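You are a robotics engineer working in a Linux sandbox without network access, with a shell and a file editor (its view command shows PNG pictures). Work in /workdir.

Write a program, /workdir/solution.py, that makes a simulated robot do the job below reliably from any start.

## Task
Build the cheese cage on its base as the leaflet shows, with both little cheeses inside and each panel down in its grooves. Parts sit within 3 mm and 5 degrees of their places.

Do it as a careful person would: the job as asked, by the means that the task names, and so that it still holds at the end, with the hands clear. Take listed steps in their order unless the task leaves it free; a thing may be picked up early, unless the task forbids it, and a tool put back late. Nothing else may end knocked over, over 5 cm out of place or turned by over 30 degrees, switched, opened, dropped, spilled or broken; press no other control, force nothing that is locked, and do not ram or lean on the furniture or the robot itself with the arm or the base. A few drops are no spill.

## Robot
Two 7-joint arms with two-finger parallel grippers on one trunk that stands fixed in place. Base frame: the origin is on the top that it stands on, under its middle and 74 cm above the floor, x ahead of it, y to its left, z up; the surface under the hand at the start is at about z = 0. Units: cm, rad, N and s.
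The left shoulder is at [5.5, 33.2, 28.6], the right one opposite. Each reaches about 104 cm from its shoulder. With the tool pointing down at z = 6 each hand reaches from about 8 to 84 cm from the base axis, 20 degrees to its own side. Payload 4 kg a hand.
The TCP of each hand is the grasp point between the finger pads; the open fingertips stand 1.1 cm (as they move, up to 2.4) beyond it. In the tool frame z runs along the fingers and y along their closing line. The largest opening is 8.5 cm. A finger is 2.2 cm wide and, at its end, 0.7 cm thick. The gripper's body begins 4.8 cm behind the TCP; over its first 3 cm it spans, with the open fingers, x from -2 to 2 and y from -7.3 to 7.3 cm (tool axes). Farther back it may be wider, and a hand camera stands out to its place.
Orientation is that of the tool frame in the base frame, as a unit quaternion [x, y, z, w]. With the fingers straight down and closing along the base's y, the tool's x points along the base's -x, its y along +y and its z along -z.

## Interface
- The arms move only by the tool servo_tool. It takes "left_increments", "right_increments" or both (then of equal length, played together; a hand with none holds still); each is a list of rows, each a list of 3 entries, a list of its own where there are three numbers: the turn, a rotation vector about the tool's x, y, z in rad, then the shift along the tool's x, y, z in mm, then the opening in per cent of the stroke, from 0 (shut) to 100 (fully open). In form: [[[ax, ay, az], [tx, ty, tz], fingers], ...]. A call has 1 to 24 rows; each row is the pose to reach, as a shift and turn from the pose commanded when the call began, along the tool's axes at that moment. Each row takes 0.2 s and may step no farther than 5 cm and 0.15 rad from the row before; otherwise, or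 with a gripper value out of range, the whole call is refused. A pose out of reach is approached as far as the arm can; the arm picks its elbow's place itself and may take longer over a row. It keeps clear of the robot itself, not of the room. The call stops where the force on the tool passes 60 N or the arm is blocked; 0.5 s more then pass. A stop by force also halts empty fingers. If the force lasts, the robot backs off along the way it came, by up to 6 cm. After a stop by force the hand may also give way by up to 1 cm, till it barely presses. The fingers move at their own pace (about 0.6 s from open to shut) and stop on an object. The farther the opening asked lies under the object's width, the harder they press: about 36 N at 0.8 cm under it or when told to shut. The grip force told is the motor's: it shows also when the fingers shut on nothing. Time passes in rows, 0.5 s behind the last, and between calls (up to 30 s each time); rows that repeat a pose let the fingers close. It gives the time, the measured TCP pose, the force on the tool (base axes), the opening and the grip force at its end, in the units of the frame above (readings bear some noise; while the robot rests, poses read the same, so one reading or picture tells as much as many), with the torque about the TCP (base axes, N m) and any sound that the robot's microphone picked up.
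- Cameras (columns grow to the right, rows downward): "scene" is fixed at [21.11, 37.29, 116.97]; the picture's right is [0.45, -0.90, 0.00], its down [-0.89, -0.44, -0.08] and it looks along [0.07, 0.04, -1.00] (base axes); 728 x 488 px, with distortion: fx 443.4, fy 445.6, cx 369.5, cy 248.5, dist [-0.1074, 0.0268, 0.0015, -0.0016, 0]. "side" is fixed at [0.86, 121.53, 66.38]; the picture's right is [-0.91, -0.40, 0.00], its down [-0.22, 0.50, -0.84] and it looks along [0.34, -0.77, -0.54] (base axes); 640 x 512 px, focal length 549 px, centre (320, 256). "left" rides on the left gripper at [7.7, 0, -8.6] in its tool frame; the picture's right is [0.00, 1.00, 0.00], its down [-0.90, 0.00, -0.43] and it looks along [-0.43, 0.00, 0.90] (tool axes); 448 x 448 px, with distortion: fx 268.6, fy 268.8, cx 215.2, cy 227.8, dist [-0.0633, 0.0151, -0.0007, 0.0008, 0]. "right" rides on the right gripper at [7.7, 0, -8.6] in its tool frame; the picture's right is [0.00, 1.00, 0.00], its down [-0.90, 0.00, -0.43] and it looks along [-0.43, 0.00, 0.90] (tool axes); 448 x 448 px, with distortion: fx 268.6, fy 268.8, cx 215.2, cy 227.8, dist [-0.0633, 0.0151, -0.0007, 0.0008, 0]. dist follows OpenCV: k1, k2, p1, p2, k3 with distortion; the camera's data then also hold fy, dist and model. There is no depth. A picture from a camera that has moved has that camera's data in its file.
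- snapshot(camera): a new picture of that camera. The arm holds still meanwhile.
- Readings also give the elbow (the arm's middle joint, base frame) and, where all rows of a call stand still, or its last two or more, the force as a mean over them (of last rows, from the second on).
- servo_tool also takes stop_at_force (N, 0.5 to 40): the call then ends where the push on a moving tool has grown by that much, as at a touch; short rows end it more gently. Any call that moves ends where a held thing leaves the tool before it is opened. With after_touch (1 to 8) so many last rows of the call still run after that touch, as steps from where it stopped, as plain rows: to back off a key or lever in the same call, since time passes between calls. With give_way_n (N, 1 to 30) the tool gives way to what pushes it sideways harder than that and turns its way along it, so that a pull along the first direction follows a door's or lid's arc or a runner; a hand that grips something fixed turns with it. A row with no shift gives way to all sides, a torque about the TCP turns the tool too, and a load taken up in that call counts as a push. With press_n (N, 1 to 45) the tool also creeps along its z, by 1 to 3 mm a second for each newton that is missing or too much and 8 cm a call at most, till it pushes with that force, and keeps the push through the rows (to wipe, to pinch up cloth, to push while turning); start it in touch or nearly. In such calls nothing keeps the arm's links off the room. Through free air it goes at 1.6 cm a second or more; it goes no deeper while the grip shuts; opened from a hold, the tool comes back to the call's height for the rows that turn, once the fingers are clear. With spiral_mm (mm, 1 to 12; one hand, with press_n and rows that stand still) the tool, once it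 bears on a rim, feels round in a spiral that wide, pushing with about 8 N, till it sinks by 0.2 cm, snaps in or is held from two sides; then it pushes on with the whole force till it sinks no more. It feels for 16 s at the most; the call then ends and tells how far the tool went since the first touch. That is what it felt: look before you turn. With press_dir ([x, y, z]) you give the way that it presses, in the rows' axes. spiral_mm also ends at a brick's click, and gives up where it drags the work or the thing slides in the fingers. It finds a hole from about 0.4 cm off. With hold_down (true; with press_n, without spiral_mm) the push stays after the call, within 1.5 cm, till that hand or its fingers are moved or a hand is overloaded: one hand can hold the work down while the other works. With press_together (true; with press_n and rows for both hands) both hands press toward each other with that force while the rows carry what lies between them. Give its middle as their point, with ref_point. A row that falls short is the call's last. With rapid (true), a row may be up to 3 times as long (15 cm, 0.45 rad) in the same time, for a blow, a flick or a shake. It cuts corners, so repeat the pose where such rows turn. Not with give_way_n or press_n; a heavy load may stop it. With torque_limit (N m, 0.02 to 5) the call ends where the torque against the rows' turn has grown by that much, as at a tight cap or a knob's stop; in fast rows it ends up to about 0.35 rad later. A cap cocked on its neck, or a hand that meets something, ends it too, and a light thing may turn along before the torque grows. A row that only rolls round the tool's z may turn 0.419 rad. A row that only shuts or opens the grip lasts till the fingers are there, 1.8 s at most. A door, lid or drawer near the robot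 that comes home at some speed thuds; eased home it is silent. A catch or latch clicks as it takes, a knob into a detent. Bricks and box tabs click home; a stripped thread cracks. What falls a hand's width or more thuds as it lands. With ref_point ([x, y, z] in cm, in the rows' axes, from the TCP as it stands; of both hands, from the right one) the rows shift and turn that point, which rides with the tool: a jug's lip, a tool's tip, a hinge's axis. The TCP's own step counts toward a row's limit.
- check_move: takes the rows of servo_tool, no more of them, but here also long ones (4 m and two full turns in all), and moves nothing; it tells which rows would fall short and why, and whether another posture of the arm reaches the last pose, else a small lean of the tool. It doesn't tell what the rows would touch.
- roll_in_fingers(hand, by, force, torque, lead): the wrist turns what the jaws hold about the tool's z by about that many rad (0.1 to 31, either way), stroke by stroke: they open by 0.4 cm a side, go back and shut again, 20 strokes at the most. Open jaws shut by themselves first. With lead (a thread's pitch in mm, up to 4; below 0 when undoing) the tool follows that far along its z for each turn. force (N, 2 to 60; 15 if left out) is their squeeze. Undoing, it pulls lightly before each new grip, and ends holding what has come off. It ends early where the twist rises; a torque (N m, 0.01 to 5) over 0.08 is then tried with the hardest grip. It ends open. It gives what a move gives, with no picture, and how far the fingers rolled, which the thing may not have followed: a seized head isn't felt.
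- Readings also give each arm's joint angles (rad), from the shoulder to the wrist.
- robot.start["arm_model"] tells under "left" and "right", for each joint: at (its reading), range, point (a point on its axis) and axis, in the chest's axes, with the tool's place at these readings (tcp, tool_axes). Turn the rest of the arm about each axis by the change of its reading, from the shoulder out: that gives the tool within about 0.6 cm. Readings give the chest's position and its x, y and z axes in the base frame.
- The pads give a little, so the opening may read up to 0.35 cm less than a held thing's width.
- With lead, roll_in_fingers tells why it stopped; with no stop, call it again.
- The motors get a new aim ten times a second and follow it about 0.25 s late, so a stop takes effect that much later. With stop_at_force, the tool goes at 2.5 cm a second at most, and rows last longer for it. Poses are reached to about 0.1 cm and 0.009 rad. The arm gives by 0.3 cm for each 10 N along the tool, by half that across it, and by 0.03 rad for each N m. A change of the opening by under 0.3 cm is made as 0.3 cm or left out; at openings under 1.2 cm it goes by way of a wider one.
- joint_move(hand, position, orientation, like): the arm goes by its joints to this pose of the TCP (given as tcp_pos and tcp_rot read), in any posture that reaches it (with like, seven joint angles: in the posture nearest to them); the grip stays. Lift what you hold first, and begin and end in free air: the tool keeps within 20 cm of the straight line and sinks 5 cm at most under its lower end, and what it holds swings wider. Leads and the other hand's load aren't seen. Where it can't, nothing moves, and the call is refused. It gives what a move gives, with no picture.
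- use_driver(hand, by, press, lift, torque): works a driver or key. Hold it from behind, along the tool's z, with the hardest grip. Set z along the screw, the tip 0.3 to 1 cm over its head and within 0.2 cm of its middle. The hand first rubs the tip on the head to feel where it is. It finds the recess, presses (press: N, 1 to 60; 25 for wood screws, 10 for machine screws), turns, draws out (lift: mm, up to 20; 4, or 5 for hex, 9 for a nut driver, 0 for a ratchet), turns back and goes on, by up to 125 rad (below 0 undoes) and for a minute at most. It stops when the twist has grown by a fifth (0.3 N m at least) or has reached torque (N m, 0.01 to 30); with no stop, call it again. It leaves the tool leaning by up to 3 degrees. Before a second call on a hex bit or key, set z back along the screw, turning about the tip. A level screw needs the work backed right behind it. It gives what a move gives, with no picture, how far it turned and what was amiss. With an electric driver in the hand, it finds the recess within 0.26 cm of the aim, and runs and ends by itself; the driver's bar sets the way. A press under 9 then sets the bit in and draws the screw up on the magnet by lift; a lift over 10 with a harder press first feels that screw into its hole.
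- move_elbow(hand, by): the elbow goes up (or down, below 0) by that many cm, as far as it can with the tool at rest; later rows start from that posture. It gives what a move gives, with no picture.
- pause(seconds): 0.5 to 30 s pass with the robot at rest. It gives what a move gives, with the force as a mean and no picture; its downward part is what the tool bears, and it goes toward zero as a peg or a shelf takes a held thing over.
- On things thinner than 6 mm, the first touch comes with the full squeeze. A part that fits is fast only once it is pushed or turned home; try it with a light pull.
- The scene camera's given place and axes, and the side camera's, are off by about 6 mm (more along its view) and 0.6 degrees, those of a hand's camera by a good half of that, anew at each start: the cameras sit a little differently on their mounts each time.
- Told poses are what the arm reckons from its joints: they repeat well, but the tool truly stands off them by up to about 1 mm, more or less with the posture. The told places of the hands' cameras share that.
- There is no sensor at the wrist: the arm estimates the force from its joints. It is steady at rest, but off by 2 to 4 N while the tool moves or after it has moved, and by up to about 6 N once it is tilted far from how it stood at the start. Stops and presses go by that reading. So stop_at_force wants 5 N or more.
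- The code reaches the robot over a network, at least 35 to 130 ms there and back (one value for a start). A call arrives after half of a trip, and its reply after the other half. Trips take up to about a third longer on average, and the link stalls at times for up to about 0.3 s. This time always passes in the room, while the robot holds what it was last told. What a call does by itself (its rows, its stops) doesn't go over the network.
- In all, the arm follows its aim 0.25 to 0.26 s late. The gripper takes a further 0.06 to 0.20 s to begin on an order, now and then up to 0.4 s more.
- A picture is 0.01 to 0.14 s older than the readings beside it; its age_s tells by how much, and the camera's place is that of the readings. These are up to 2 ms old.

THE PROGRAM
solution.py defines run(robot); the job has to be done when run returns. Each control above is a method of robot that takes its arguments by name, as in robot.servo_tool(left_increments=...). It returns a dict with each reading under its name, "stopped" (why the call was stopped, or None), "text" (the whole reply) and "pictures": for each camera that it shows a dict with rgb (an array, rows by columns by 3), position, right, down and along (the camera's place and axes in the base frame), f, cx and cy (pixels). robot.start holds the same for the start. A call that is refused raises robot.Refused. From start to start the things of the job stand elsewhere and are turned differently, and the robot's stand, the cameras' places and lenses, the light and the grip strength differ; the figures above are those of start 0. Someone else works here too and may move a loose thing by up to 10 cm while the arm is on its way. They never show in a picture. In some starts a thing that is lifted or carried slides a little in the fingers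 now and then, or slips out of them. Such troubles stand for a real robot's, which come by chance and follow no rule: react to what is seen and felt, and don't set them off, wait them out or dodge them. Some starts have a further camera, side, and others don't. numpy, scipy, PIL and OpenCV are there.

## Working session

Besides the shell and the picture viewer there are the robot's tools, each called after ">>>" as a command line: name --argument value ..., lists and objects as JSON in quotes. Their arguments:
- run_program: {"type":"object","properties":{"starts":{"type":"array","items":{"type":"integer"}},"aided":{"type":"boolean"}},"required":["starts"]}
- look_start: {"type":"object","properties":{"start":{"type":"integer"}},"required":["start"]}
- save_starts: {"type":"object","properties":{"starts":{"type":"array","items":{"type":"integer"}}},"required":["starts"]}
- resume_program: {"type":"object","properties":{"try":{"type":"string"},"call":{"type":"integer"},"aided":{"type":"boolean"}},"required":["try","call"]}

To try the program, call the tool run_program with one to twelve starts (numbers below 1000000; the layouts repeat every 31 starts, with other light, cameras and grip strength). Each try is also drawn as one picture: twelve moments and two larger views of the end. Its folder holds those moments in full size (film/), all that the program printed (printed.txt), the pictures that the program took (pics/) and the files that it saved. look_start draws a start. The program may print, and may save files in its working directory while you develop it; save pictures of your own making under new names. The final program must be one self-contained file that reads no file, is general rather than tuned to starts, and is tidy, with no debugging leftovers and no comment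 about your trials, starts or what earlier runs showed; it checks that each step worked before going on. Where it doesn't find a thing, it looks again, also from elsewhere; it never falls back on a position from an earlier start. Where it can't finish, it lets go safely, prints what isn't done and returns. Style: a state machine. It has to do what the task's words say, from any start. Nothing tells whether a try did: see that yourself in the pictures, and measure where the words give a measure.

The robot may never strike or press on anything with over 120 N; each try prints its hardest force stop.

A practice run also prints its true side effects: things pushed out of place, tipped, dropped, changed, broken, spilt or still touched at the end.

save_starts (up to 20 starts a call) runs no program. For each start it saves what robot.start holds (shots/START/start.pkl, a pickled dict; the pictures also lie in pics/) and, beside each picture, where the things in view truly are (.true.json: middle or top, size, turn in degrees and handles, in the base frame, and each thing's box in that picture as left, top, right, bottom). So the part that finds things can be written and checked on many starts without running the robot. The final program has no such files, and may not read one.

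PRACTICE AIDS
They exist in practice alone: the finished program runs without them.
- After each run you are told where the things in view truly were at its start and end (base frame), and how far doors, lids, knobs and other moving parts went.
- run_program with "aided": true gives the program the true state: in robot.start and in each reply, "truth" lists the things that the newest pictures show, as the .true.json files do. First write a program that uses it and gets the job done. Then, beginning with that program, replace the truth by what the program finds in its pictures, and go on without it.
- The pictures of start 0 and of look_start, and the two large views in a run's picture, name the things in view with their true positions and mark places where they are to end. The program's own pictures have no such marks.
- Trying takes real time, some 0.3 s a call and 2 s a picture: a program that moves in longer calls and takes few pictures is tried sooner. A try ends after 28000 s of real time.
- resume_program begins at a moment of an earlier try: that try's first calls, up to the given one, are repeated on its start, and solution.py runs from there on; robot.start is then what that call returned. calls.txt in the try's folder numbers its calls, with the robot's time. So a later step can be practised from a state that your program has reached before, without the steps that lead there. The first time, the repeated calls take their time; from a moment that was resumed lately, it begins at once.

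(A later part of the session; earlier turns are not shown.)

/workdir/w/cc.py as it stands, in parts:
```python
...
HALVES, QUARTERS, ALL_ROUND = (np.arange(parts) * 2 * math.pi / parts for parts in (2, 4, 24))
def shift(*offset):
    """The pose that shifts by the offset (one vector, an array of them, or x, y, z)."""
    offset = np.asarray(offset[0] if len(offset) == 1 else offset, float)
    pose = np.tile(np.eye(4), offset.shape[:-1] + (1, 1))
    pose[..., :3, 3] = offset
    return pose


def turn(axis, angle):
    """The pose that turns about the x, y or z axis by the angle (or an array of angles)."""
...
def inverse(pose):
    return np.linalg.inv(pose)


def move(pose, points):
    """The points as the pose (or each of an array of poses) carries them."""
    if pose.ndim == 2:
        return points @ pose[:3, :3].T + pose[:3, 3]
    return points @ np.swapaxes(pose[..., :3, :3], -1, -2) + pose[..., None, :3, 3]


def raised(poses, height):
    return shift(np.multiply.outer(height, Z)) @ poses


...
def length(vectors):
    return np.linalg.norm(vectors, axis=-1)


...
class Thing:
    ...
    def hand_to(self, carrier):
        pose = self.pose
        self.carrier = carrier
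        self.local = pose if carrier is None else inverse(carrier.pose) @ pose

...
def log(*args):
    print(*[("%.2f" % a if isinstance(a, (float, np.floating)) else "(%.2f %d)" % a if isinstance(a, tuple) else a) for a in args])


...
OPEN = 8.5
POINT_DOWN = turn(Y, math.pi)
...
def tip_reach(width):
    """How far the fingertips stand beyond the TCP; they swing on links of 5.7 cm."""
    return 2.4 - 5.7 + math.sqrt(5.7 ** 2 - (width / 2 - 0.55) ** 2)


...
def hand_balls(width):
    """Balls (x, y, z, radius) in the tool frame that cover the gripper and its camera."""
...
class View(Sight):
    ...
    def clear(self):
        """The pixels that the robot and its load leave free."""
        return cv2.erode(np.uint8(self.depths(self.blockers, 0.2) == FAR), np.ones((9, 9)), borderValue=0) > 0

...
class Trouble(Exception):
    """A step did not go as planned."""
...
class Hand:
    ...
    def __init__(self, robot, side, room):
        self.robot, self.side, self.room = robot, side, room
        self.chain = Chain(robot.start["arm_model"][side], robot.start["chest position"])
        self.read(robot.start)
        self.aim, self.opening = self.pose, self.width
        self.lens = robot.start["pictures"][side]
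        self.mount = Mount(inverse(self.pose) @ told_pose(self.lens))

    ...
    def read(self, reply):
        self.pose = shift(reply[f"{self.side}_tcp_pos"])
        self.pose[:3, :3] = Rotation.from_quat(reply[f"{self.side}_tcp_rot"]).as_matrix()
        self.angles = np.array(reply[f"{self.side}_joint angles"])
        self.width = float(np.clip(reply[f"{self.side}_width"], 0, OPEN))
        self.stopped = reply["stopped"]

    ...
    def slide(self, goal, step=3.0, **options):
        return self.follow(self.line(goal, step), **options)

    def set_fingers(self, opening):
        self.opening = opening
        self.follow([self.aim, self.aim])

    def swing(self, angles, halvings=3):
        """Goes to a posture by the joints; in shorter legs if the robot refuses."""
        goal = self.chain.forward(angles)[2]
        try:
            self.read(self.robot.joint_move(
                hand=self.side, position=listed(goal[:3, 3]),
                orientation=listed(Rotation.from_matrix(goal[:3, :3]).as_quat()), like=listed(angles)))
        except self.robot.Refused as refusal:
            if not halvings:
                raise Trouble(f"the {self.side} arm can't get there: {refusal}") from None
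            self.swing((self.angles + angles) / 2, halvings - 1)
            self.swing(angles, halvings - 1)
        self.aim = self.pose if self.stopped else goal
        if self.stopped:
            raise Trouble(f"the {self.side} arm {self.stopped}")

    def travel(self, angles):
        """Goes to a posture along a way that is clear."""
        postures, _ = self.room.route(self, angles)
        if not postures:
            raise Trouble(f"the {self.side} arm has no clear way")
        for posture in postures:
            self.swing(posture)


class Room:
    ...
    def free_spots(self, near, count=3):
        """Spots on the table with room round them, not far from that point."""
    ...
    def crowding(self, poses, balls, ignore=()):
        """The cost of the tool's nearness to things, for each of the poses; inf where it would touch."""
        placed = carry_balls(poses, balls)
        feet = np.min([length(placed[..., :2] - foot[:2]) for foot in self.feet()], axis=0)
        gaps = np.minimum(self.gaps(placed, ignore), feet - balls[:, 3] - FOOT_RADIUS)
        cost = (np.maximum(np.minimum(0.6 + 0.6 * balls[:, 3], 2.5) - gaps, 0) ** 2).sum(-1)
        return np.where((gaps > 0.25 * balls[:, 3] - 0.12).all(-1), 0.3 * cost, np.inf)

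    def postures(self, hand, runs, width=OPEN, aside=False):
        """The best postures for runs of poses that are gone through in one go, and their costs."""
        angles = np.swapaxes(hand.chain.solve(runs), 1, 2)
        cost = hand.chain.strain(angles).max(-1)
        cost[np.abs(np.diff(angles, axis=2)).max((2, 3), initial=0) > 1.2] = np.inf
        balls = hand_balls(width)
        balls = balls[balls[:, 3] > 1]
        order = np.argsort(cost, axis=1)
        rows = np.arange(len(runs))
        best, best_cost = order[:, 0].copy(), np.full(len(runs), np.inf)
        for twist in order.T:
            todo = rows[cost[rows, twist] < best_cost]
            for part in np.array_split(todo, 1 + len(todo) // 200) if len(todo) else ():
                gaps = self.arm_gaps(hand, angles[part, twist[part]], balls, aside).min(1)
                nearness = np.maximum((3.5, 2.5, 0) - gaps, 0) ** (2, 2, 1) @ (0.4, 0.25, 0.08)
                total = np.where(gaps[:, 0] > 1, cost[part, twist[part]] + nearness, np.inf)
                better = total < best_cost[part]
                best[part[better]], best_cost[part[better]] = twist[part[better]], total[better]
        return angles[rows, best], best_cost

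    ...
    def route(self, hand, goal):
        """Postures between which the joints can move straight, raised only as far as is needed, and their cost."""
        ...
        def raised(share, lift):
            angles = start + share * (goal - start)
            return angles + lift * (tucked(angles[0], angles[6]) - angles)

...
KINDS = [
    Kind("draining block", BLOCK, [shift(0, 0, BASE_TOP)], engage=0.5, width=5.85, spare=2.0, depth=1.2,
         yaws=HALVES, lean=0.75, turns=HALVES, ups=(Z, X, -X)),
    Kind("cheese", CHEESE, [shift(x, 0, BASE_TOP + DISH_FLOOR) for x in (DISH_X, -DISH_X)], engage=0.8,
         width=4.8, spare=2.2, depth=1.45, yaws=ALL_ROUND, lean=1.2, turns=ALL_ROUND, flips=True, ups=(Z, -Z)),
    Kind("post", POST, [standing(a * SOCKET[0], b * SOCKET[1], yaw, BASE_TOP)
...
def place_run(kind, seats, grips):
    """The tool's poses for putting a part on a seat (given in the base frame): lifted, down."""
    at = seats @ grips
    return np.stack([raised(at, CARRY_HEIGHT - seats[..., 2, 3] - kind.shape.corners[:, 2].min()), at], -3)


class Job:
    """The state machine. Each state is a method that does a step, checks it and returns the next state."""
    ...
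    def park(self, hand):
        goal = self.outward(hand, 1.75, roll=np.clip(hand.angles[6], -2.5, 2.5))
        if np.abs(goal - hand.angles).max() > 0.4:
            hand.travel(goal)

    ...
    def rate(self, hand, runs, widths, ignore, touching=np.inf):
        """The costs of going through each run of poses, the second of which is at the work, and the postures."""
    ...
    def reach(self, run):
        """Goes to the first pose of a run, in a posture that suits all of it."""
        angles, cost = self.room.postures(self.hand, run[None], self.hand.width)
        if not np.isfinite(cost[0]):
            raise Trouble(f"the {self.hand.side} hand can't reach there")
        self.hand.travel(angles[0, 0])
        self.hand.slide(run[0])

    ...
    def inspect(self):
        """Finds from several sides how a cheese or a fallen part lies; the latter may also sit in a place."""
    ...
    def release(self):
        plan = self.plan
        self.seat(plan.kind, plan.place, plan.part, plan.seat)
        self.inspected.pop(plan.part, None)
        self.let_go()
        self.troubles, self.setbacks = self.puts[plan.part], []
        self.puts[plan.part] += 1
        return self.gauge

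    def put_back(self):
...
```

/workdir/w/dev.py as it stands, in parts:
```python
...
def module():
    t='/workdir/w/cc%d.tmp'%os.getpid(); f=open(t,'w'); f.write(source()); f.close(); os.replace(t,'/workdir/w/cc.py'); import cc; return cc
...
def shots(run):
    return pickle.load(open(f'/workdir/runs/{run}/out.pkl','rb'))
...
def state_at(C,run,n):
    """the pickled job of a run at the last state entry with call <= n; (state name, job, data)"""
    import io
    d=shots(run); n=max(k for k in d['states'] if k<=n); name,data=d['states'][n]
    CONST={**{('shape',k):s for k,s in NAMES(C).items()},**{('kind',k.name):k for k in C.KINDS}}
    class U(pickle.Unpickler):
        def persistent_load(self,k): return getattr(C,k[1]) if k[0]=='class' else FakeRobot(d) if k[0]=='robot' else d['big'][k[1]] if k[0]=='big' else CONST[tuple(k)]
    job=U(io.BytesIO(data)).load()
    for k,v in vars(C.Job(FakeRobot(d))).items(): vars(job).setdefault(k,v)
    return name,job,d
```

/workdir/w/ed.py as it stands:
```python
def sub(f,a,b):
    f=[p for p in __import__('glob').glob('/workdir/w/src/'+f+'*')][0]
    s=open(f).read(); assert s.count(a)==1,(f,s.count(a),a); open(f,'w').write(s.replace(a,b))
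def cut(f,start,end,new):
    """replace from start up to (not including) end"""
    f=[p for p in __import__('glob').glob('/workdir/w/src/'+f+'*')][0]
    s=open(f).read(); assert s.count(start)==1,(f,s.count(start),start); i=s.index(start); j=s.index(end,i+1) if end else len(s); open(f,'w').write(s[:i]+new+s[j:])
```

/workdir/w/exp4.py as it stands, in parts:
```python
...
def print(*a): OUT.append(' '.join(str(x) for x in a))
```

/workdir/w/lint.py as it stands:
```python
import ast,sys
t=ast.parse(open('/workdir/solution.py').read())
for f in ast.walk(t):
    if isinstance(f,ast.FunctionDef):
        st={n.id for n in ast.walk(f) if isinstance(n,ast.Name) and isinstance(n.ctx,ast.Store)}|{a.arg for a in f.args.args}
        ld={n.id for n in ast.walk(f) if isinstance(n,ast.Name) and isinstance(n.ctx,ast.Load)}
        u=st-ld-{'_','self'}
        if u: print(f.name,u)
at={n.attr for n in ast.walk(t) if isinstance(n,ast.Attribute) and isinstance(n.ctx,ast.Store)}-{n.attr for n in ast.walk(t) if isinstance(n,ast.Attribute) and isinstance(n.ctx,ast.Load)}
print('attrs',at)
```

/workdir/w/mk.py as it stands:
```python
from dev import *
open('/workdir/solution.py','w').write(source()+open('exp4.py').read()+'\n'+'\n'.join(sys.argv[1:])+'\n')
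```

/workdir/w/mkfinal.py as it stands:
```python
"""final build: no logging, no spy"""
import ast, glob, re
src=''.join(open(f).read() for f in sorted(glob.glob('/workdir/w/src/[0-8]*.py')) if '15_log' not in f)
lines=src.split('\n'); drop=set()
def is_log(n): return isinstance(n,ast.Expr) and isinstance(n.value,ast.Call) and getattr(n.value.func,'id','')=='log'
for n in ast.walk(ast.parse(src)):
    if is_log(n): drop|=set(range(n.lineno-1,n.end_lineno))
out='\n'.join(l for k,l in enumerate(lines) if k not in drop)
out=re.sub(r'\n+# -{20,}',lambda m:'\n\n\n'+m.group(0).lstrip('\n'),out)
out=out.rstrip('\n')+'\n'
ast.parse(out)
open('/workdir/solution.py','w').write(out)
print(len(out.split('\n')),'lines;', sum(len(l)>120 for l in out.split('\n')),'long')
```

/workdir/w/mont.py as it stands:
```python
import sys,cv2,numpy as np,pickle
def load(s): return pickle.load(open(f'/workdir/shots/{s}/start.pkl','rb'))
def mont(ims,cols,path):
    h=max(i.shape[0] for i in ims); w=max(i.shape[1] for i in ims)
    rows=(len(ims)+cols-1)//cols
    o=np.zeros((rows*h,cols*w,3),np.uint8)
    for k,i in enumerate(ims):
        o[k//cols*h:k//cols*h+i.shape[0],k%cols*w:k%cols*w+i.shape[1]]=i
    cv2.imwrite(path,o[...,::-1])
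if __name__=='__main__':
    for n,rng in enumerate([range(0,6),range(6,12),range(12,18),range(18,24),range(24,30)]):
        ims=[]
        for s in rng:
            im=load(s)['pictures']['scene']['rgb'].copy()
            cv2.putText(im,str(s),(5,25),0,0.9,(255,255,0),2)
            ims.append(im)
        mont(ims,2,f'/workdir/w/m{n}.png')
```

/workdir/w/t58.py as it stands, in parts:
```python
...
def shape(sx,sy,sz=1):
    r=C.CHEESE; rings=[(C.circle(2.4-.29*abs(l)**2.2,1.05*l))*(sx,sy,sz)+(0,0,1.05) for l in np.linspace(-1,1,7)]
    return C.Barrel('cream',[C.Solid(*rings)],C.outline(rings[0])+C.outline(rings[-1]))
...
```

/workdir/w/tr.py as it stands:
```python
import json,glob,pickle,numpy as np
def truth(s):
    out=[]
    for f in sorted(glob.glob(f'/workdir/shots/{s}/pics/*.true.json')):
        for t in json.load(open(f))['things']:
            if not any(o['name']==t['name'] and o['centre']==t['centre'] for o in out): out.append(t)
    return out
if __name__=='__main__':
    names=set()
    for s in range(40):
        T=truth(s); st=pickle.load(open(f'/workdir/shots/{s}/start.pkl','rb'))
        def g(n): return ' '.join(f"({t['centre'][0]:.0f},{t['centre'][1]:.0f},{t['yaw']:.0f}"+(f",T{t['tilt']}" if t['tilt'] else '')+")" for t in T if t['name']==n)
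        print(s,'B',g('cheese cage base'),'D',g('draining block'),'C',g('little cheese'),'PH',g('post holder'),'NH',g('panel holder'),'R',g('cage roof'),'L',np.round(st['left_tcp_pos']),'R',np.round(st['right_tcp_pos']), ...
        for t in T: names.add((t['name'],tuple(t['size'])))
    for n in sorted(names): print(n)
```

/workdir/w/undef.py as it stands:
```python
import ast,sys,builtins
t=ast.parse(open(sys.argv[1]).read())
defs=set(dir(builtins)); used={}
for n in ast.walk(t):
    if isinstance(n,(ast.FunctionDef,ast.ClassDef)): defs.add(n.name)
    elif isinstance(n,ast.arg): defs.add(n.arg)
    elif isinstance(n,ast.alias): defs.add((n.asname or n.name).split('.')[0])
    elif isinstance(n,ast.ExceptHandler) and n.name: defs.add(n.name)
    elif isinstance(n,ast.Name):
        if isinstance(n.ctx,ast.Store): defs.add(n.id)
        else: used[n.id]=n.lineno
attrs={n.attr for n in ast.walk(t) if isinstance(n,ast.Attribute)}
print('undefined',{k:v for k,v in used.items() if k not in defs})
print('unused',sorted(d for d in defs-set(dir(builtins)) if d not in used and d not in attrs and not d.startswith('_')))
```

```bash
cd /workdir/w; cat > e4.py <<'EOF'
from ed import *
sub('60_hand','''        self.aim, self.opening = self.pose, self.width
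        self.lens''','''        self.aim, self.opening, self.barred = self.pose, self.width, []
        self.lens''')
sub('60_hand','''        """Goes to a posture by the joints; in shorter legs if the robot refuses."""''','''        """Goes to a posture by the joints, in shorter legs if the robot refuses. Tells whether it got there."""''')
sub('60_hand','''        except self.robot.Refused as refusal:
            if not halvings:
                raise Trouble(f"the {self.side} arm can't get there: {refusal}") from None
            self.swing((self.angles + angles) / 2, halvings - 1)
            self.swing(angles, halvings - 1)
        self.aim = self.pose if self.stopped else goal
        if self.stopped:
            raise Trouble(f"the {self.side} arm {self.stopped}")
''','''        except self.robot.Refused:
            return halvings > 0 and all(self.swing(leg, halvings - 1) for leg in ((self.angles + angles) / 2, angles))
        self.aim = self.pose if self.stopped else goal
        if self.stopped:
            raise Trouble(f"the {self.side} arm {self.stopped}")
        return True
''')
sub('60_hand','''        """Goes to a posture along a way that is clear."""
        postures, _ = self.room.route(self, angles)
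        if not postures:
            raise Trouble(f"the {self.side} arm has no clear way")
        for posture in postures:
            self.swing(posture)
''','''        """Goes to a posture along a way that is clear. A posture that it can't get to is noted as barred."""
        postures, _ = self.room.route(self, angles)
        if not (postures and all(self.swing(posture) for posture in postures)):
            self.barred.append(angles)
            raise Trouble(f"the {self.side} arm has no clear way")
''')
sub('60_hand','''        balls = hand_balls(width)
        balls = balls[balls[:, 3] > 1]
''','''        for barred in hand.barred:
            cost += 8 * (np.abs(angles - barred)[..., :4].max(-1).min(-1) < 0.35)
        balls = hand_balls(width)
        balls = balls[balls[:, 3] > 1]
''')
sub('70_job','''        self.troubles, self.setbacks = self.puts[plan.part], []
''','''        self.troubles, self.setbacks = self.puts[plan.part], []
        for hand in self.room.hands:
            hand.barred = []
''')
EOF
python3 e4.py; python3 - <<'EOF'
s=open('dev.py').read()
s=s.replace("    return name,job,d","    for h in job.room.hands: vars(h).setdefault('barred',[])\n    return name,job,d")
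open('dev.py','w').write(s)
EOF
python3 mk.py "$(cat hook1.txt)"
```

```text
(no output)
```

>>> run_program --starts '[304]' --aided true

```text
start 304: the program ran to its end; ended at 290 s after 130 calls; force stops 0; side effects: none; picture: runs/047_start304/film.png
truly, at the start (base frame, cm): cheese cage base middle [43.5, -10.5, 1.6], turned -79.0 degrees; grooved post middle [11.2, -15.9, 6.6], turned 10.0 degrees; grooved post middle [17.1, -14.9, 6.6], turned 10.0 degrees; grooved post middle [23.0, -13.9, 6.6], turned 10.0 degrees; grooved post middle [28.9, -12.9, 6.6], turned 10.0 degrees; draining block middle [17.1, -4.1, 0.9], turned 1.0 degrees; little cheese middle [63.3, 3.6, 1.1], turned -151.0 degrees; little cheese middle [93.4, -17.5, 1.5], turned 172.0 degrees; long gauze panel middle [71.7, -19.0, 5.6], turned 72.0 degrees; long gauze panel middle [67.5, -17.6, 5.6], turned 72.0 degrees; short gauze panel middle [63.3, -16.3, 5.6], turned 72.0 degrees; short gauze panel middle [59.1, -15.0, 5.6], turned 72.0 degrees; cage roof middle [19.8, 15.2, 2.7], turned 29.0 degrees; leaflet middle [56.8, 29.1, 13.3], turned 10.0 degrees; panel holder middle [65.4, -17.0, 1.1], turned 72.0 degrees; post holder middle [20.0, -14.4, 1.2], turned 10.0 degrees
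truly, at the end (base frame, cm): cheese cage base middle [43.5, -10.5, 1.6], turned -79.0 degrees; grooved post middle [11.2, -15.9, 6.6], turned 10.0 degrees; grooved post middle [17.1, -14.9, 6.6], turned 10.0 degrees; grooved post middle [23.0, -13.9, 6.6], turned 10.0 degrees; grooved post middle [28.9, -12.9, 6.6], turned 10.0 degrees; draining block middle [43.4, -10.5, 3.5], turned 101.0 degrees; little cheese middle [63.3, 3.6, 1.1], turned -151.0 degrees; little cheese middle [93.4, -17.5, 1.5], turned 172.0 degrees; long gauze panel middle [71.7, -19.0, 5.6], turned 72.0 degrees; long gauze panel middle [67.5, -17.6, 5.6], turned 72.0 degrees; short gauze panel middle [63.3, -16.3, 5.6], turned 72.0 degrees; short gauze panel middle [59.1, -15.0, 5.6], turned 72.0 degrees; cage roof middle [19.8, 15.2, 2.7], turned 29.0 degrees; leaflet middle [15.0, 58.1, 13.3], turned 180.0 degrees
placed 1 misses 0 cpu 47 | PRANK [-6.58 -2.71  0.  ] True | ?? call 52 draining block [11.4, -6.6, 0.9] 1.0 0 err [-5.58 -2.31  0.01] | inspect: the left arm has no clear way | ?? call 91 draining block [19.9, -4.5, 0.9] 3.0 0 err [ 3.67  0.8  -0.  ] | The cheese cage is built.
```

```bash
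cd /workdir/runs; grep -l "left the tool\|left the fingers" */log.txt */printed.txt 2>/dev/null | cut -d/ -f1 | sort -u | while read r; do echo "$r: $(cat $r/log.txt $r/printed.txt 2>/dev/null | grep -i "DROPPED\|injected\|left the fingers" | cut -c1-70 | sort -u | tr '\n' ';' | cut -c1-200) => $(tail -1 $r/printed.txt | grep -o 'placed [0-9]*\|is built\|Not in place' | head -2| tr '\n' ' ')"; done; ls -d */ | wc -l; ls -d */ | cut -c1-3 | uniq -c | tr '\n' ' '
```

```text
012_start124:  => placed 7 
015_start124: DROPPED post;grasp: the fingers missed the postplaced 4 misses 0 slips 0.54 cpu 21 ; => placed 4 
017_start141:    ?? call 205 grooved post [37.0, -9.6, 5.9] -49.0 0 err [-1.17 -4.56;DROPPED post; => placed 5 
025_start135: DROPPED cheese;Not in place: long panel, long panel, short panel, short panel, roof.p;lift: the cheese has left the fingers; => placed 7 Not in place 
025_start142: DROPPED cheese;The cheese cage is built.placed 12 misses 0 cpu 66 | !! call 85 joint_; => placed 12 is built 
026_start151:    !! call 156 joint_move the held thing left the tool (injected);   !! call 318 joint_move the held thing left the tool (injected);   !! call 476 joint_move the held thing left the tool (injected);DR => placed 3 
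026_start152:    !! call 160 joint_move the held thing left the tool (injected);   !! call 246 joint_move the held thing left the tool (injected);   !! call 329 joint_move the held thing left the tool (injected);   => placed 3 
026_start153:    !! call 156 joint_move the held thing left the tool (injected);   !! call 239 joint_move the held thing left the tool (injected);   !! call 327 joint_move the held thing left the tool (injected);   => placed 3 
026_start154:    !! call 248 joint_move the held thing left the tool (injected);DROPPED panel;Not in place: long panel, long panel, short panel, short panel, roof.p;carry: the left arm the held thing left the tool  => placed 7 
026_start155:    !! call 252 joint_move the held thing left the tool (injected);   !! call 337 joint_move the held thing left the tool (injected);DROPPED panel;Not in place: long panel, long panel, short panel, sho => placed 7 
026_start156:    !! call 345 joint_move the held thing left the tool (injected);   !! call 401 joint_move the held thing left the tool (injected);DROPPED panel;Not in place: short panel, short panel, roof.placed 9  => placed 9 
026_start157:    !! call 331 joint_move the held thing left the tool (injected);   !! call 460 joint_move the held thing left the tool (injected);DROPPED panel;Not in place: short panel, short panel, roof.placed 9  => placed 9 
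026_start158:    !! call 107 joint_move the held thing left the tool (injected);   !! call 161 joint_move the held thing left the tool (injected);   !! call 55 joint_move the held thing left the tool (injected);DRO => placed 0 
027_start151:    !! call 165 joint_move the held thing left the tool (injected);   !! call 258 joint_move the held thing left the tool (injected);   !! call 346 joint_move the held thing left the tool (injected);DR => placed 9 
027_start152:    !! call 156 joint_move the held thing left the tool (injected);   !! call 242 joint_move the held thing left the tool (injected);   !! call 408 joint_move the held thing left the tool (injected);DR => placed 5 
027_start153:    !! call 183 joint_move the held thing left the tool (injected);   !! call 262 joint_move the held thing left the tool (injected);   !! call 467 joint_move the held thing left the tool (injected);DR => placed 5 
027_start154:    !! call 300 joint_move the held thing left the tool (injected);   !! call 431 joint_move the held thing left the tool (injected);DROPPED panel;Not in place: long panel, short panel, short panel, ro => placed 8 
027_start155:    !! call 248 joint_move the held thing left the tool (injected);DROPPED panel;Not in place: long panel, long panel, short panel, short panel, roof.p;carry: the left arm the held thing left the tool  => placed 7 Not in place 
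027_start157:    !! call 337 joint_move the held thing left the tool (injected);   !! call 430 joint_move the held thing left the tool (injected);DROPPED panel;The cheese cage is built.placed 12 misses 0 cpu 137 |  => placed 12 is built 
027_start159:    !! call 224 joint_move the held thing left the tool (injected);   !! call 55 joint_move the held thing left the tool (injected);DROPPED cheese;DROPPED draining block;Not in place: cheese, post, pos => placed 2 
027_start160:    !! call 186 joint_move the held thing left the tool (injected);   !! call 277 joint_move the held thing left the tool (injected);   !! call 86 joint_move the held thing left the tool (injected);DRO => placed 3 
028_start201: lift: the post has left the fingers; => Not in place 
029_start202: DROPPED draining block;The cheese cage is built.placed 12 misses 3 cpu 83 | !! call 46 servo_;lift: the draining block has left the fingers; => placed 12 is built 
030_start203:    !! call 212 servo_tool the held thing left the tool (injected);   !! call 368 joint_move the held thing left the tool (injected);  lifted 0.00 [-0.8  2.2 -1.2] the held thing left the tool (injecte => placed 12 
030_start204:    !! call 54 joint_move the held thing left the tool (injected);DROPPED draining block;Not in place: draining block, cheese, cheese, post, post, post, post, ;carry: the left arm the held thing left t => placed 0 
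030_start205:    !! call 259 servo_tool the held thing left the tool (injected);   !! call 383 joint_move the held thing left the tool (injected);   !! call 92 joint_move the held thing left the tool (injected);  l => placed 6 
030_start206:    !! call 174 joint_move the held thing left the tool (injected);   !! call 268 servo_tool the held thing left the tool (injected);  lifted 0.00 [-0.1 -0.5 -0.8] the held thing left the tool (injecte => placed 6 
030_start207:    !! call 205 joint_move the held thing left the tool (injected);   !! call 314 servo_tool the held thing left the tool (injected);   !! call 53 servo_tool the held thing left the tool (injected);  l => placed 6 
030_start208:    !! call 126 joint_move the held thing left the tool (injected);   !! call 237 joint_move the held thing left the tool (injected);DROPPED cheese;DROPPED post;The cheese cage is built.placed 12 misse => placed 12 
030_start209:    !! call 192 joint_move the held thing left the tool (injected);DROPPED cheese;Not in place: cheese, post, post, post, post, long panel, long panel, ;carry: the right arm the held thing left the too => placed 2 
030_start210:    !! call 238 servo_tool the held thing left the tool (injected);   !! call 54 joint_move the held thing left the tool (injected);   !! call 847 joint_move the held thing left the tool (injected);  l => placed 5 
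034_start211:    !! call 146 servo_tool the held thing left the tool (injected);   !! call 237 joint_move the held thing left the tool (injected);  lifted 0.00 [ 1.2  0.1 -2.4] the held thing left the tool (injecte => placed 12 is built 
034_start212:    !! call 228 servo_tool the held thing left the tool (injected);   !! call 55 joint_move the held thing left the tool (injected);  lifted 0.00 [ 0.   0.9 -0.8] the held thing left the tool (injected => placed 12 is built 
034_start213:    !! call 291 servo_tool the held thing left the tool (injected);   !! call 91 joint_move the held thing left the tool (injected);  lifted 0.00 [-2.  -0.6 -0.1] the held thing left the tool (injected => placed 12 
034_start214:    !! call 71 joint_move the held thing left the tool (injected);DROPPED cheese;DROPPED draining block;The cheese cage is built.placed 12 misses 0 cpu 108 | ?? call 51 drain;carry: the left arm the he => placed 12 is built 
034_start215:    !! call 123 joint_move the held thing left the tool (injected);   !! call 218 joint_move the held thing left the tool (injected);DROPPED cheese;DROPPED post;The cheese cage is built.placed 12 misse => placed 12 is built 
034_start216:    !! call 255 servo_tool the held thing left the tool (injected);   !! call 53 servo_tool the held thing left the tool (injected);  lifted 0.00 [-0.6 -0.7 -0.4] the held thing left the tool (injected => placed 12 is built 
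034_start217:    !! call 188 joint_move the held thing left the tool (injected);   !! call 88 servo_tool the held thing left the tool (injected);  lifted 0.00 [ 0.4 -1.4  0.9] the held thing left the tool (injected => placed 12 is built 
034_start218:    !! call 270 joint_move the held thing left the tool (injected);   !! call 59 joint_move the held thing left the tool (injected);DROPPED draining block;DROPPED post;The cheese cage is built.placed 1 => placed 12 is built 
035_start221: DROPPED draining block;The cheese cage is built.placed 12 misses 1 cpu 76 | !! call 50 servo_;lift: the draining block has left the fingers; => placed 12 is built 
038_start230: lift: the roof has left the fingers; => is built 
039_start273: DROPPED cheese;The cheese cage is built.placed 3 misses 0 cpu 45 | !! call 127 joint_; => placed 3 is built 
165
      2 008       1 009       2 010      10 011       2 012       4 013       1 014       3 015       8 016      10 017       1 018       1 019       1 020       1 021       1 022       1 023       1 024      10 025       8 026       8 027       3 028       2 029       8 030       1 031       1 032       1 033       8 034      10 035       1 036       1 037      10 038       8 039       6 040      10 041       2 042       6 043       1 044       5 045       4 046       1 047 
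```

```bash
cd /workdir/w; cat mem.txt | head -20; grep -n "DROPPED\|??\|lies\|choose:" ../runs/027_start155/log.txt | tail -8 | cut -c1-160; grep -n "DROPPED\|??\|lies\|choose:" ../runs/027_start154/log.txt | tail -6 | cut -c1-160;  grep -n "DROPPED\|??\|lies\|choose:" ../runs/026_start156/log.txt | tail -6 | cut -c1-160; python3 - <<'EOF'
from dev import *
d=shots('027_start155'); S=[s for s in d['shots'] if s['state']=='inspect'][-3:]
print([s['n'] for s in S]); mont([cv2.resize(s['pic']['rgb'],None,fx=1,fy=1) for s in S],3,'a.png')
EOF
```

```text
350
639
1069
1653
2033
2294
2349
2321
2306
2318
2319
2316
2319
2322
2324
2327
2131
1561
1542
1349
248:DROPPED panel
250:   ?? call 254 long gauze panel [27.4, 47.0, 7.9] -4.0 5 err [ 1.14 29.78  2.3 ] 
267:  lies 0 [59.44 24.07  4.83] 94 t168
287:  lies 0 [59.45 23.95  4.86] 94 t170
307:  lies 0 [59.43 24.02  4.92] 95 t10
327:  lies 0 [59.47 24.12  4.53] -87 t12
347:  lies 0 [59.48 23.97  4.71] 94 t169
367:  lies 0 [59.52 24.1   4.53] 93 t168
376:choose: there is no way to put a long panel in place
379:choose: there is no way to put a long panel in place
382:choose: there is no way to put a long panel in place
385:choose: there is no way to put a long panel in place
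388:choose: there is no way to put a long panel in place
391:choose: there is no way to put a long panel in place
308:   ?? call 296 long gauze panel [38.5, -22.6, 20.6] 105.0 6 err [ 0.19 -0.37  0.25] HELD
315:   ?? call 300 long gauze panel [38.4, -22.6, 20.6] 105.0 6 err [ 0.09 -0.39  0.27] HELD
375:DROPPED panel
377:   ?? call 351 short gauze panel [51.2, -35.8, 0.3] -100.0 90 err [-12.15 -23.34  -5.3 ] 
404:DROPPED panel
406:   ?? call 407 short gauze panel [59.8, -23.8, 1.7] 115.0 84 err [13.43 12.44 -3.25] 
[638, 713, 717]
```

View /workdir/w/a.png

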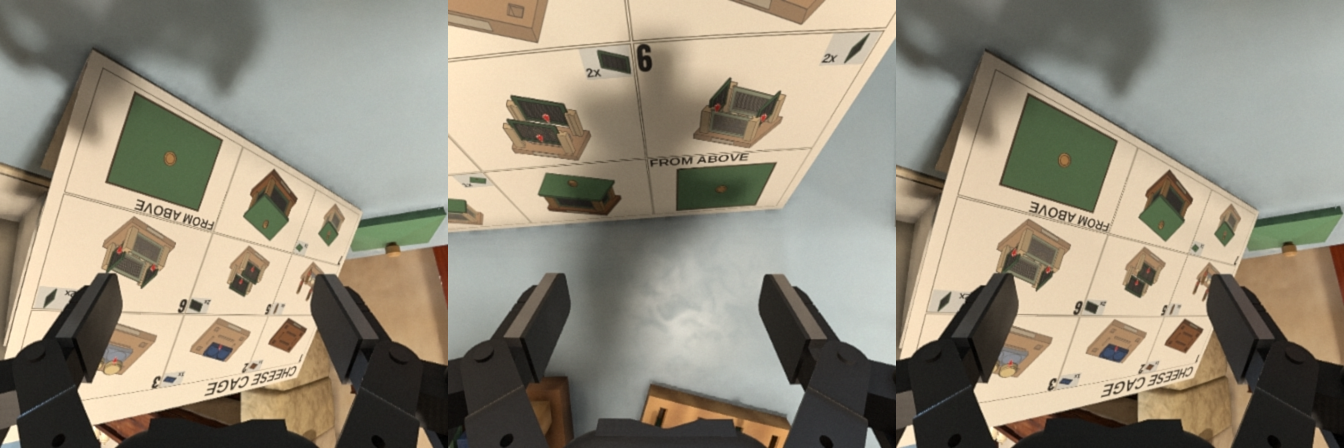

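```bash
cd /workdir/w; python3 - <<'EOF'
from dev import *
C=module()
d=shots('035_start222'); out=[]
for s in d['shots']:
    if s['cam']=='scene': continue
    eye=np.array(s['pic']['position']); al=np.array(s['pic']['along'])
    for name,kind,pose,held in s['things']:
        if 'panel' in kind and 'holder' not in kind:
            m=C.move(pose,np.array([0,0,5.])); r=m-eye; dist=np.linalg.norm(r)
            if r@al/dist>0.9: out.append((abs(r@pose[:3,1])/dist**3*1000,s['n'],s,pose))
out.sort(key=lambda o:-o[0]); ims=[]; seen=set()
for sc,n,s,pose in out:
    if n in seen: continue
    seen.add(n); ims.append(cv2.resize(s['pic']['rgb'],None,fx=1.5,fy=1.5,interpolation=cv2.INTER_CUBIC))
    if len(ims)==2: break
mont(ims,2,'a.png')
EOF
```

```text
(no output)
```

View /workdir/w/a.png

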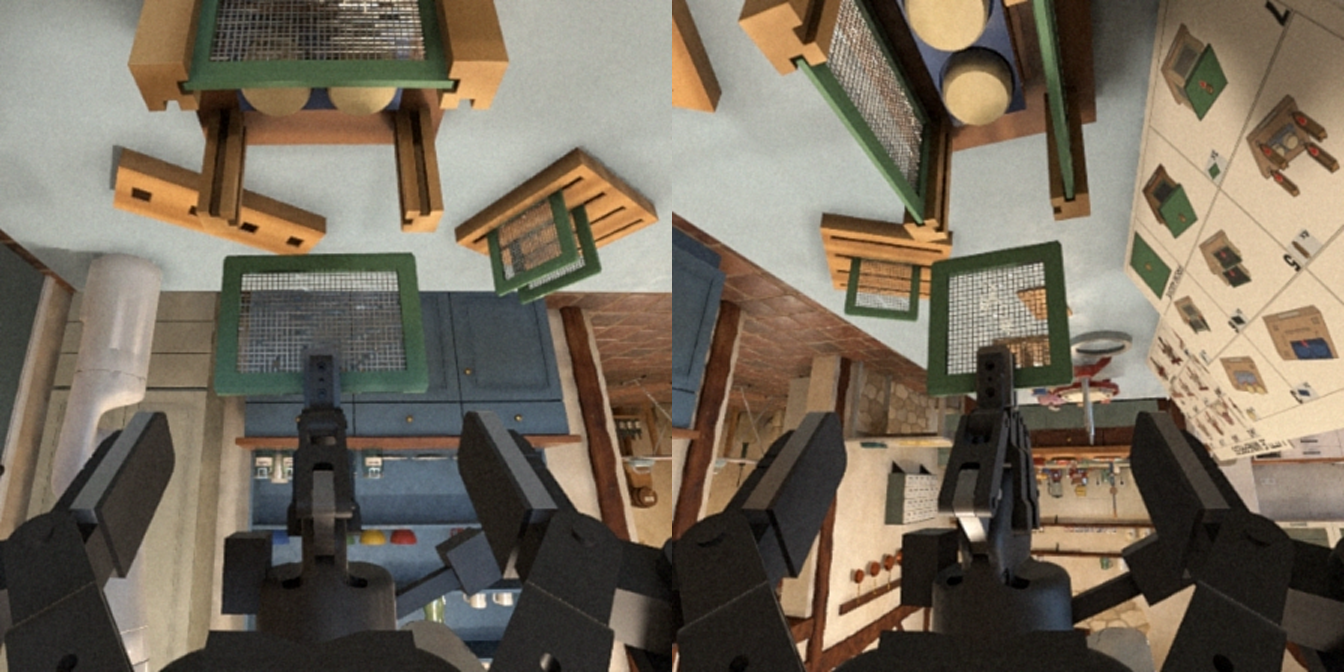

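```bash
cd /workdir/w; cat > hook2.txt <<'EOF'
HOOK="""
KINDS[:] = KINDS[3:4]
def carry(job):
    hand, part, kind = job.hand, job.plan.part, job.plan.kind
    spot = next(job.room.free_spots(job.base.middle))
    seats = shift(spot + 0.5 * Z) @ turn(Z, ALL_ROUND) @ shift(0, 4, 0) @ turn(X, 0.45)
    runs = place_run(kind, seats, inverse(part.local))
    costs, _ = job.rate(hand, runs, [OPEN], [])
    run = runs[costs.argmin()]; job.reach(run); hand.slide(run[1], step=1); hand.set_fingers(OPEN); hand.slide(raised(hand.aim, 12))
    part.hand_to(None); job.park(hand)
    r = job.room.robot.snapshot(camera='scene'); t = min((t for t in r['truth'] if 'panel' in t['name']), key=lambda t: length(t['centre'] - spot)); log('FLAT', spot, t)
    part.local = shift(t['centre']) @ turn(Z, math.radians(t['yaw'])) @ turn(X, math.pi / 2) @ shift(-part.shape.middle)
    job.fallen[part] = part.local; job.inspect(); hand = job.hand
    log('[probe]')
    flat = part.pose if part.pose[2, 1] > 0 else part.pose @ kind.ends[1]
    for z in (-2, 9.3, 5, 7.3, 8.0):
        p = move(flat, np.array([0, 0.3, z])); yaw = math.atan2(flat[1, 0], flat[0, 0])
        ts = shift(p) @ turn(Z, yaw + HALVES) @ POINT_DOWN @ shift(-tip_reach(0) * Z)
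        runs = np.stack([raised(ts, 8), ts], 1); t = runs[job.rate(hand, runs, [0], [part])[0].argmin()]
        job.reach(t); hand.set_fingers(0); hand.slide(raised(t[1], 1), step=2); hand.slide(raised(t[1], -1.2), step=0.05, stop_at_force=6)
        log('PROBE', z, hand.pose[2, 3] - tip_reach(0), hand.force)
        hand.slide(t[0])
    return None
Job.carry = carry
"""
EOF
python3 mk.py "$(cat hook2.txt)"
```

```text
(no output)
```

>>> run_program --starts '[304]' --aided true

```text
start 304: the program ran to its end; ended at 148 s after 66 calls; force stops 0; side effects: none; picture: runs/048_start304/film.png
truly, at the start (base frame, cm): cheese cage base middle [43.5, -10.5, 1.6], turned -79.0 degrees; grooved post middle [11.2, -15.9, 6.6], turned 10.0 degrees; grooved post middle [17.1, -14.9, 6.6], turned 10.0 degrees; grooved post middle [23.0, -13.9, 6.6], turned 10.0 degrees; grooved post middle [28.9, -12.9, 6.6], turned 10.0 degrees; draining block middle [17.1, -4.1, 0.9], turned 1.0 degrees; little cheese middle [63.3, 3.6, 1.1], turned -151.0 degrees; little cheese middle [93.4, -17.5, 1.5], turned 172.0 degrees; long gauze panel middle [71.7, -19.0, 5.6], turned 72.0 degrees; long gauze panel middle [67.5, -17.6, 5.6], turned 72.0 degrees; short gauze panel middle [63.3, -16.3, 5.6], turned 72.0 degrees; short gauze panel middle [59.1, -15.0, 5.6], turned 72.0 degrees; cage roof middle [19.8, 15.2, 2.7], turned 29.0 degrees; leaflet middle [56.8, 29.1, 13.3], turned 10.0 degrees; panel holder middle [65.4, -17.0, 1.1], turned 72.0 degrees; post holder middle [20.0, -14.4, 1.2], turned 10.0 degrees
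truly, at the end (base frame, cm): cheese cage base middle [43.5, -10.5, 1.6], turned -79.0 degrees; grooved post middle [11.2, -15.9, 6.6], turned 10.0 degrees; grooved post middle [17.1, -14.9, 6.6], turned 10.0 degrees; grooved post middle [23.0, -13.9, 6.6], turned 10.0 degrees; grooved post middle [28.9, -12.9, 6.6], turned 10.0 degrees; draining block middle [17.1, -4.1, 0.9], turned 1.0 degrees; little cheese middle [63.3, 3.6, 1.1], turned -151.0 degrees; little cheese middle [93.4, -17.5, 1.5], turned 172.0 degrees; long gauze panel middle [71.9, -19.0, 5.6], turned 72.0 degrees; long gauze panel middle [67.5, -17.6, 5.6], turned 72.0 degrees; short gauze panel middle [63.3, -16.3, 5.6], turned 72.0 degrees; short gauze panel middle [59.1, -15.0, 5.6], turned 72.0 degrees; cage roof middle [19.8, 15.2, 2.7], turned 29.0 degrees; leaflet middle [15.0, 58.1, 13.3], turned 180.0 degrees
placed 0 misses 0 cpu 18 | carry: the right hand can't reach there | carry: the right hand can't reach there | carry: the right hand can't reach there | carry: the right hand can't reach there | carry: the right hand can't reach there | carry: the right hand can't reach there | carry: the right hand can't reach there | carry: the right hand can't reach there | carry: the right hand can't reach there | Not in place: long panel, long panel.
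```

```bash
cd /workdir/runs; grep "FLAT\|PROBE\|lies\|CRASH\|probe\|choose" 048_start304/log.txt | cut -c1-400
```

```text
[choose]  call 37
[choose] long panel call 42
[choose] long panel call 62
```

```bash
cd /workdir/w; python3 - <<'EOF'
s=open('hook2.txt').read()
s=s.replace("spot = next(job.room.free_spots(job.base.middle))","spot = np.array([42., -31, 0])")
s=s.replace("costs, _ = job.rate(hand, runs, [OPEN], [])","costs = job.room.postures(hand, runs)[1] + job.room.crowding(runs[:, 1], hand_balls(OPEN)); log('  costs', costs)")
open('hook2.txt','w').write(s)
EOF
python3 mk.py "$(cat hook2.txt)"
```

```text
(no output)
```

>>> run_program --starts '[304]' --aided true

```text
start 304: the program ran to its end; ended at 256 s after 108 calls; force stops 0; side effects: none; picture: runs/049_start304/film.png
truly, at the start (base frame, cm): cheese cage base middle [43.5, -10.5, 1.6], turned -79.0 degrees; grooved post middle [11.2, -15.9, 6.6], turned 10.0 degrees; grooved post middle [17.1, -14.9, 6.6], turned 10.0 degrees; grooved post middle [23.0, -13.9, 6.6], turned 10.0 degrees; grooved post middle [28.9, -12.9, 6.6], turned 10.0 degrees; draining block middle [17.1, -4.1, 0.9], turned 1.0 degrees; little cheese middle [63.3, 3.6, 1.1], turned -151.0 degrees; little cheese middle [93.4, -17.5, 1.5], turned 172.0 degrees; long gauze panel middle [71.7, -19.0, 5.6], turned 72.0 degrees; long gauze panel middle [67.5, -17.6, 5.6], turned 72.0 degrees; short gauze panel middle [63.3, -16.3, 5.6], turned 72.0 degrees; short gauze panel middle [59.1, -15.0, 5.6], turned 72.0 degrees; cage roof middle [19.8, 15.2, 2.7], turned 29.0 degrees; leaflet middle [56.8, 29.1, 13.3], turned 10.0 degrees; panel holder middle [65.4, -17.0, 1.1], turned 72.0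 degrees; post holder middle [20.0, -14.4, 1.2], turned 10.0 degrees
truly, at the end (base frame, cm): cheese cage base middle [43.5, -10.5, 1.6], turned -79.0 degrees; grooved post middle [11.2, -15.9, 6.6], turned 10.0 degrees; grooved post middle [17.1, -14.9, 6.6], turned 10.0 degrees; grooved post middle [23.0, -13.9, 6.6], turned 10.0 degrees; grooved post middle [28.9, -12.9, 6.6], turned 10.0 degrees; draining block middle [17.1, -4.1, 0.9], turned 1.0 degrees; little cheese middle [63.3, 3.6, 1.1], turned -151.0 degrees; little cheese middle [93.4, -17.5, 1.5], turned 172.0 degrees; long gauze panel middle [42.4, -30.8, 0.3], turned 119.0 degrees; long gauze panel middle [67.5, -17.6, 5.6], turned 72.0 degrees; short gauze panel middle [63.3, -16.3, 5.6], turned 72.0 degrees; short gauze panel middle [59.1, -15.0, 5.6], turned 72.0 degrees; cage roof middle [19.8, 15.2, 2.7], turned 29.0 degrees; post holder middle [20.0, -14.4, 1.2], turned 10.0 degrees; panel holder middle [65.4, -17.0, 1.1], turned 72.0 degrees; leaflet middle [15.0, 58.1, 13.3], turned 180.0 degrees
placed 0 misses 0 cpu 31 | ?? call 63 long gauze panel [42.4, -30.8, 0.3] 119.0 90 err [  1.99   1.09 -16.59] | FLAT [ 42. -31.   0.] {'name': 'long gauze panel', 'centre': [42.4, -30.8, 0.3], 'size': [13.4, 0.6, | PROBE -2 0.03 [-0.4  0.6  2.5] | PROBE 9.30 0.63 [ 2.  -0.4  2.7] | PROBE 5 0.62 [0.2 1.3 3.2] | PROBE 7.30 0.62 [ 1.1 -1.2  3.4] | PROBE 8.00 0.60 [ 1.  -0.6  2.7]
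```

```bash
cd /workdir/runs; grep "FLAT\|PROBE\|lies\|CRASH\|probe\|choose\|costs" 049_start304/log.txt | cut -c1-400
```

```text
[choose]  call 37
[choose] long panel call 42
  costs [0.25 0.29 0.28 0.37 0.37 0.36 0.27 0.11 0.   0.   0.   0.   0.   0.   0.   0.   0.23 1.06  inf  inf  inf  inf  inf 0.43]
FLAT [ 42. -31.   0.] {'name': 'long gauze panel', 'centre': [42.4, -30.8, 0.3], 'size': [13.4, 0.6, 9.9], 'yaw': 119.0, 'tilt': 90, 'foot_top_z': [0.0, 0.6]}
  lies [ 42.39 -30.81   0.36] -61 t90
[probe] call 73
PROBE -2 0.03 [-0.4  0.6  2.5]
PROBE 9.30 0.63 [ 2.  -0.4  2.7]
PROBE 5 0.62 [0.2 1.3 3.2]
PROBE 7.30 0.62 [ 1.1 -1.2  3.4]
PROBE 8.00 0.60 [ 1.  -0.6  2.7]
```

```bash
cd /workdir/w; python3 mkfinal.py; python3 lint.py; python3 undef.py ../solution.py; wc -l ../solution.py; cp ../solution.py final_v7.py; rm -rf src_v7; cp -r src src_v7; diff final_v6.py final_v7.py | grep -c '^[<>]'; awk 'length>120' ../solution.py; grep -n "truth\|log(\|open(" ../solution.py
```

```text
2227 lines; 0 long
edges_from {'eye'}
attrs set()
undefined {}
unused []
2226 ../solution.py
88
452:# Colours as log(red / green) and log(blue / green), less those of the table top, with their spreads.
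522:        self.image, self.hue = np.float16(image), np.float16(np.log(soft[..., [0, 2]] / soft[..., [1]]))
550:        return np.log(cv2.GaussianBlur(np.float32(self.lens["rgb"]), (0, 0), 0.8) + 10)
```

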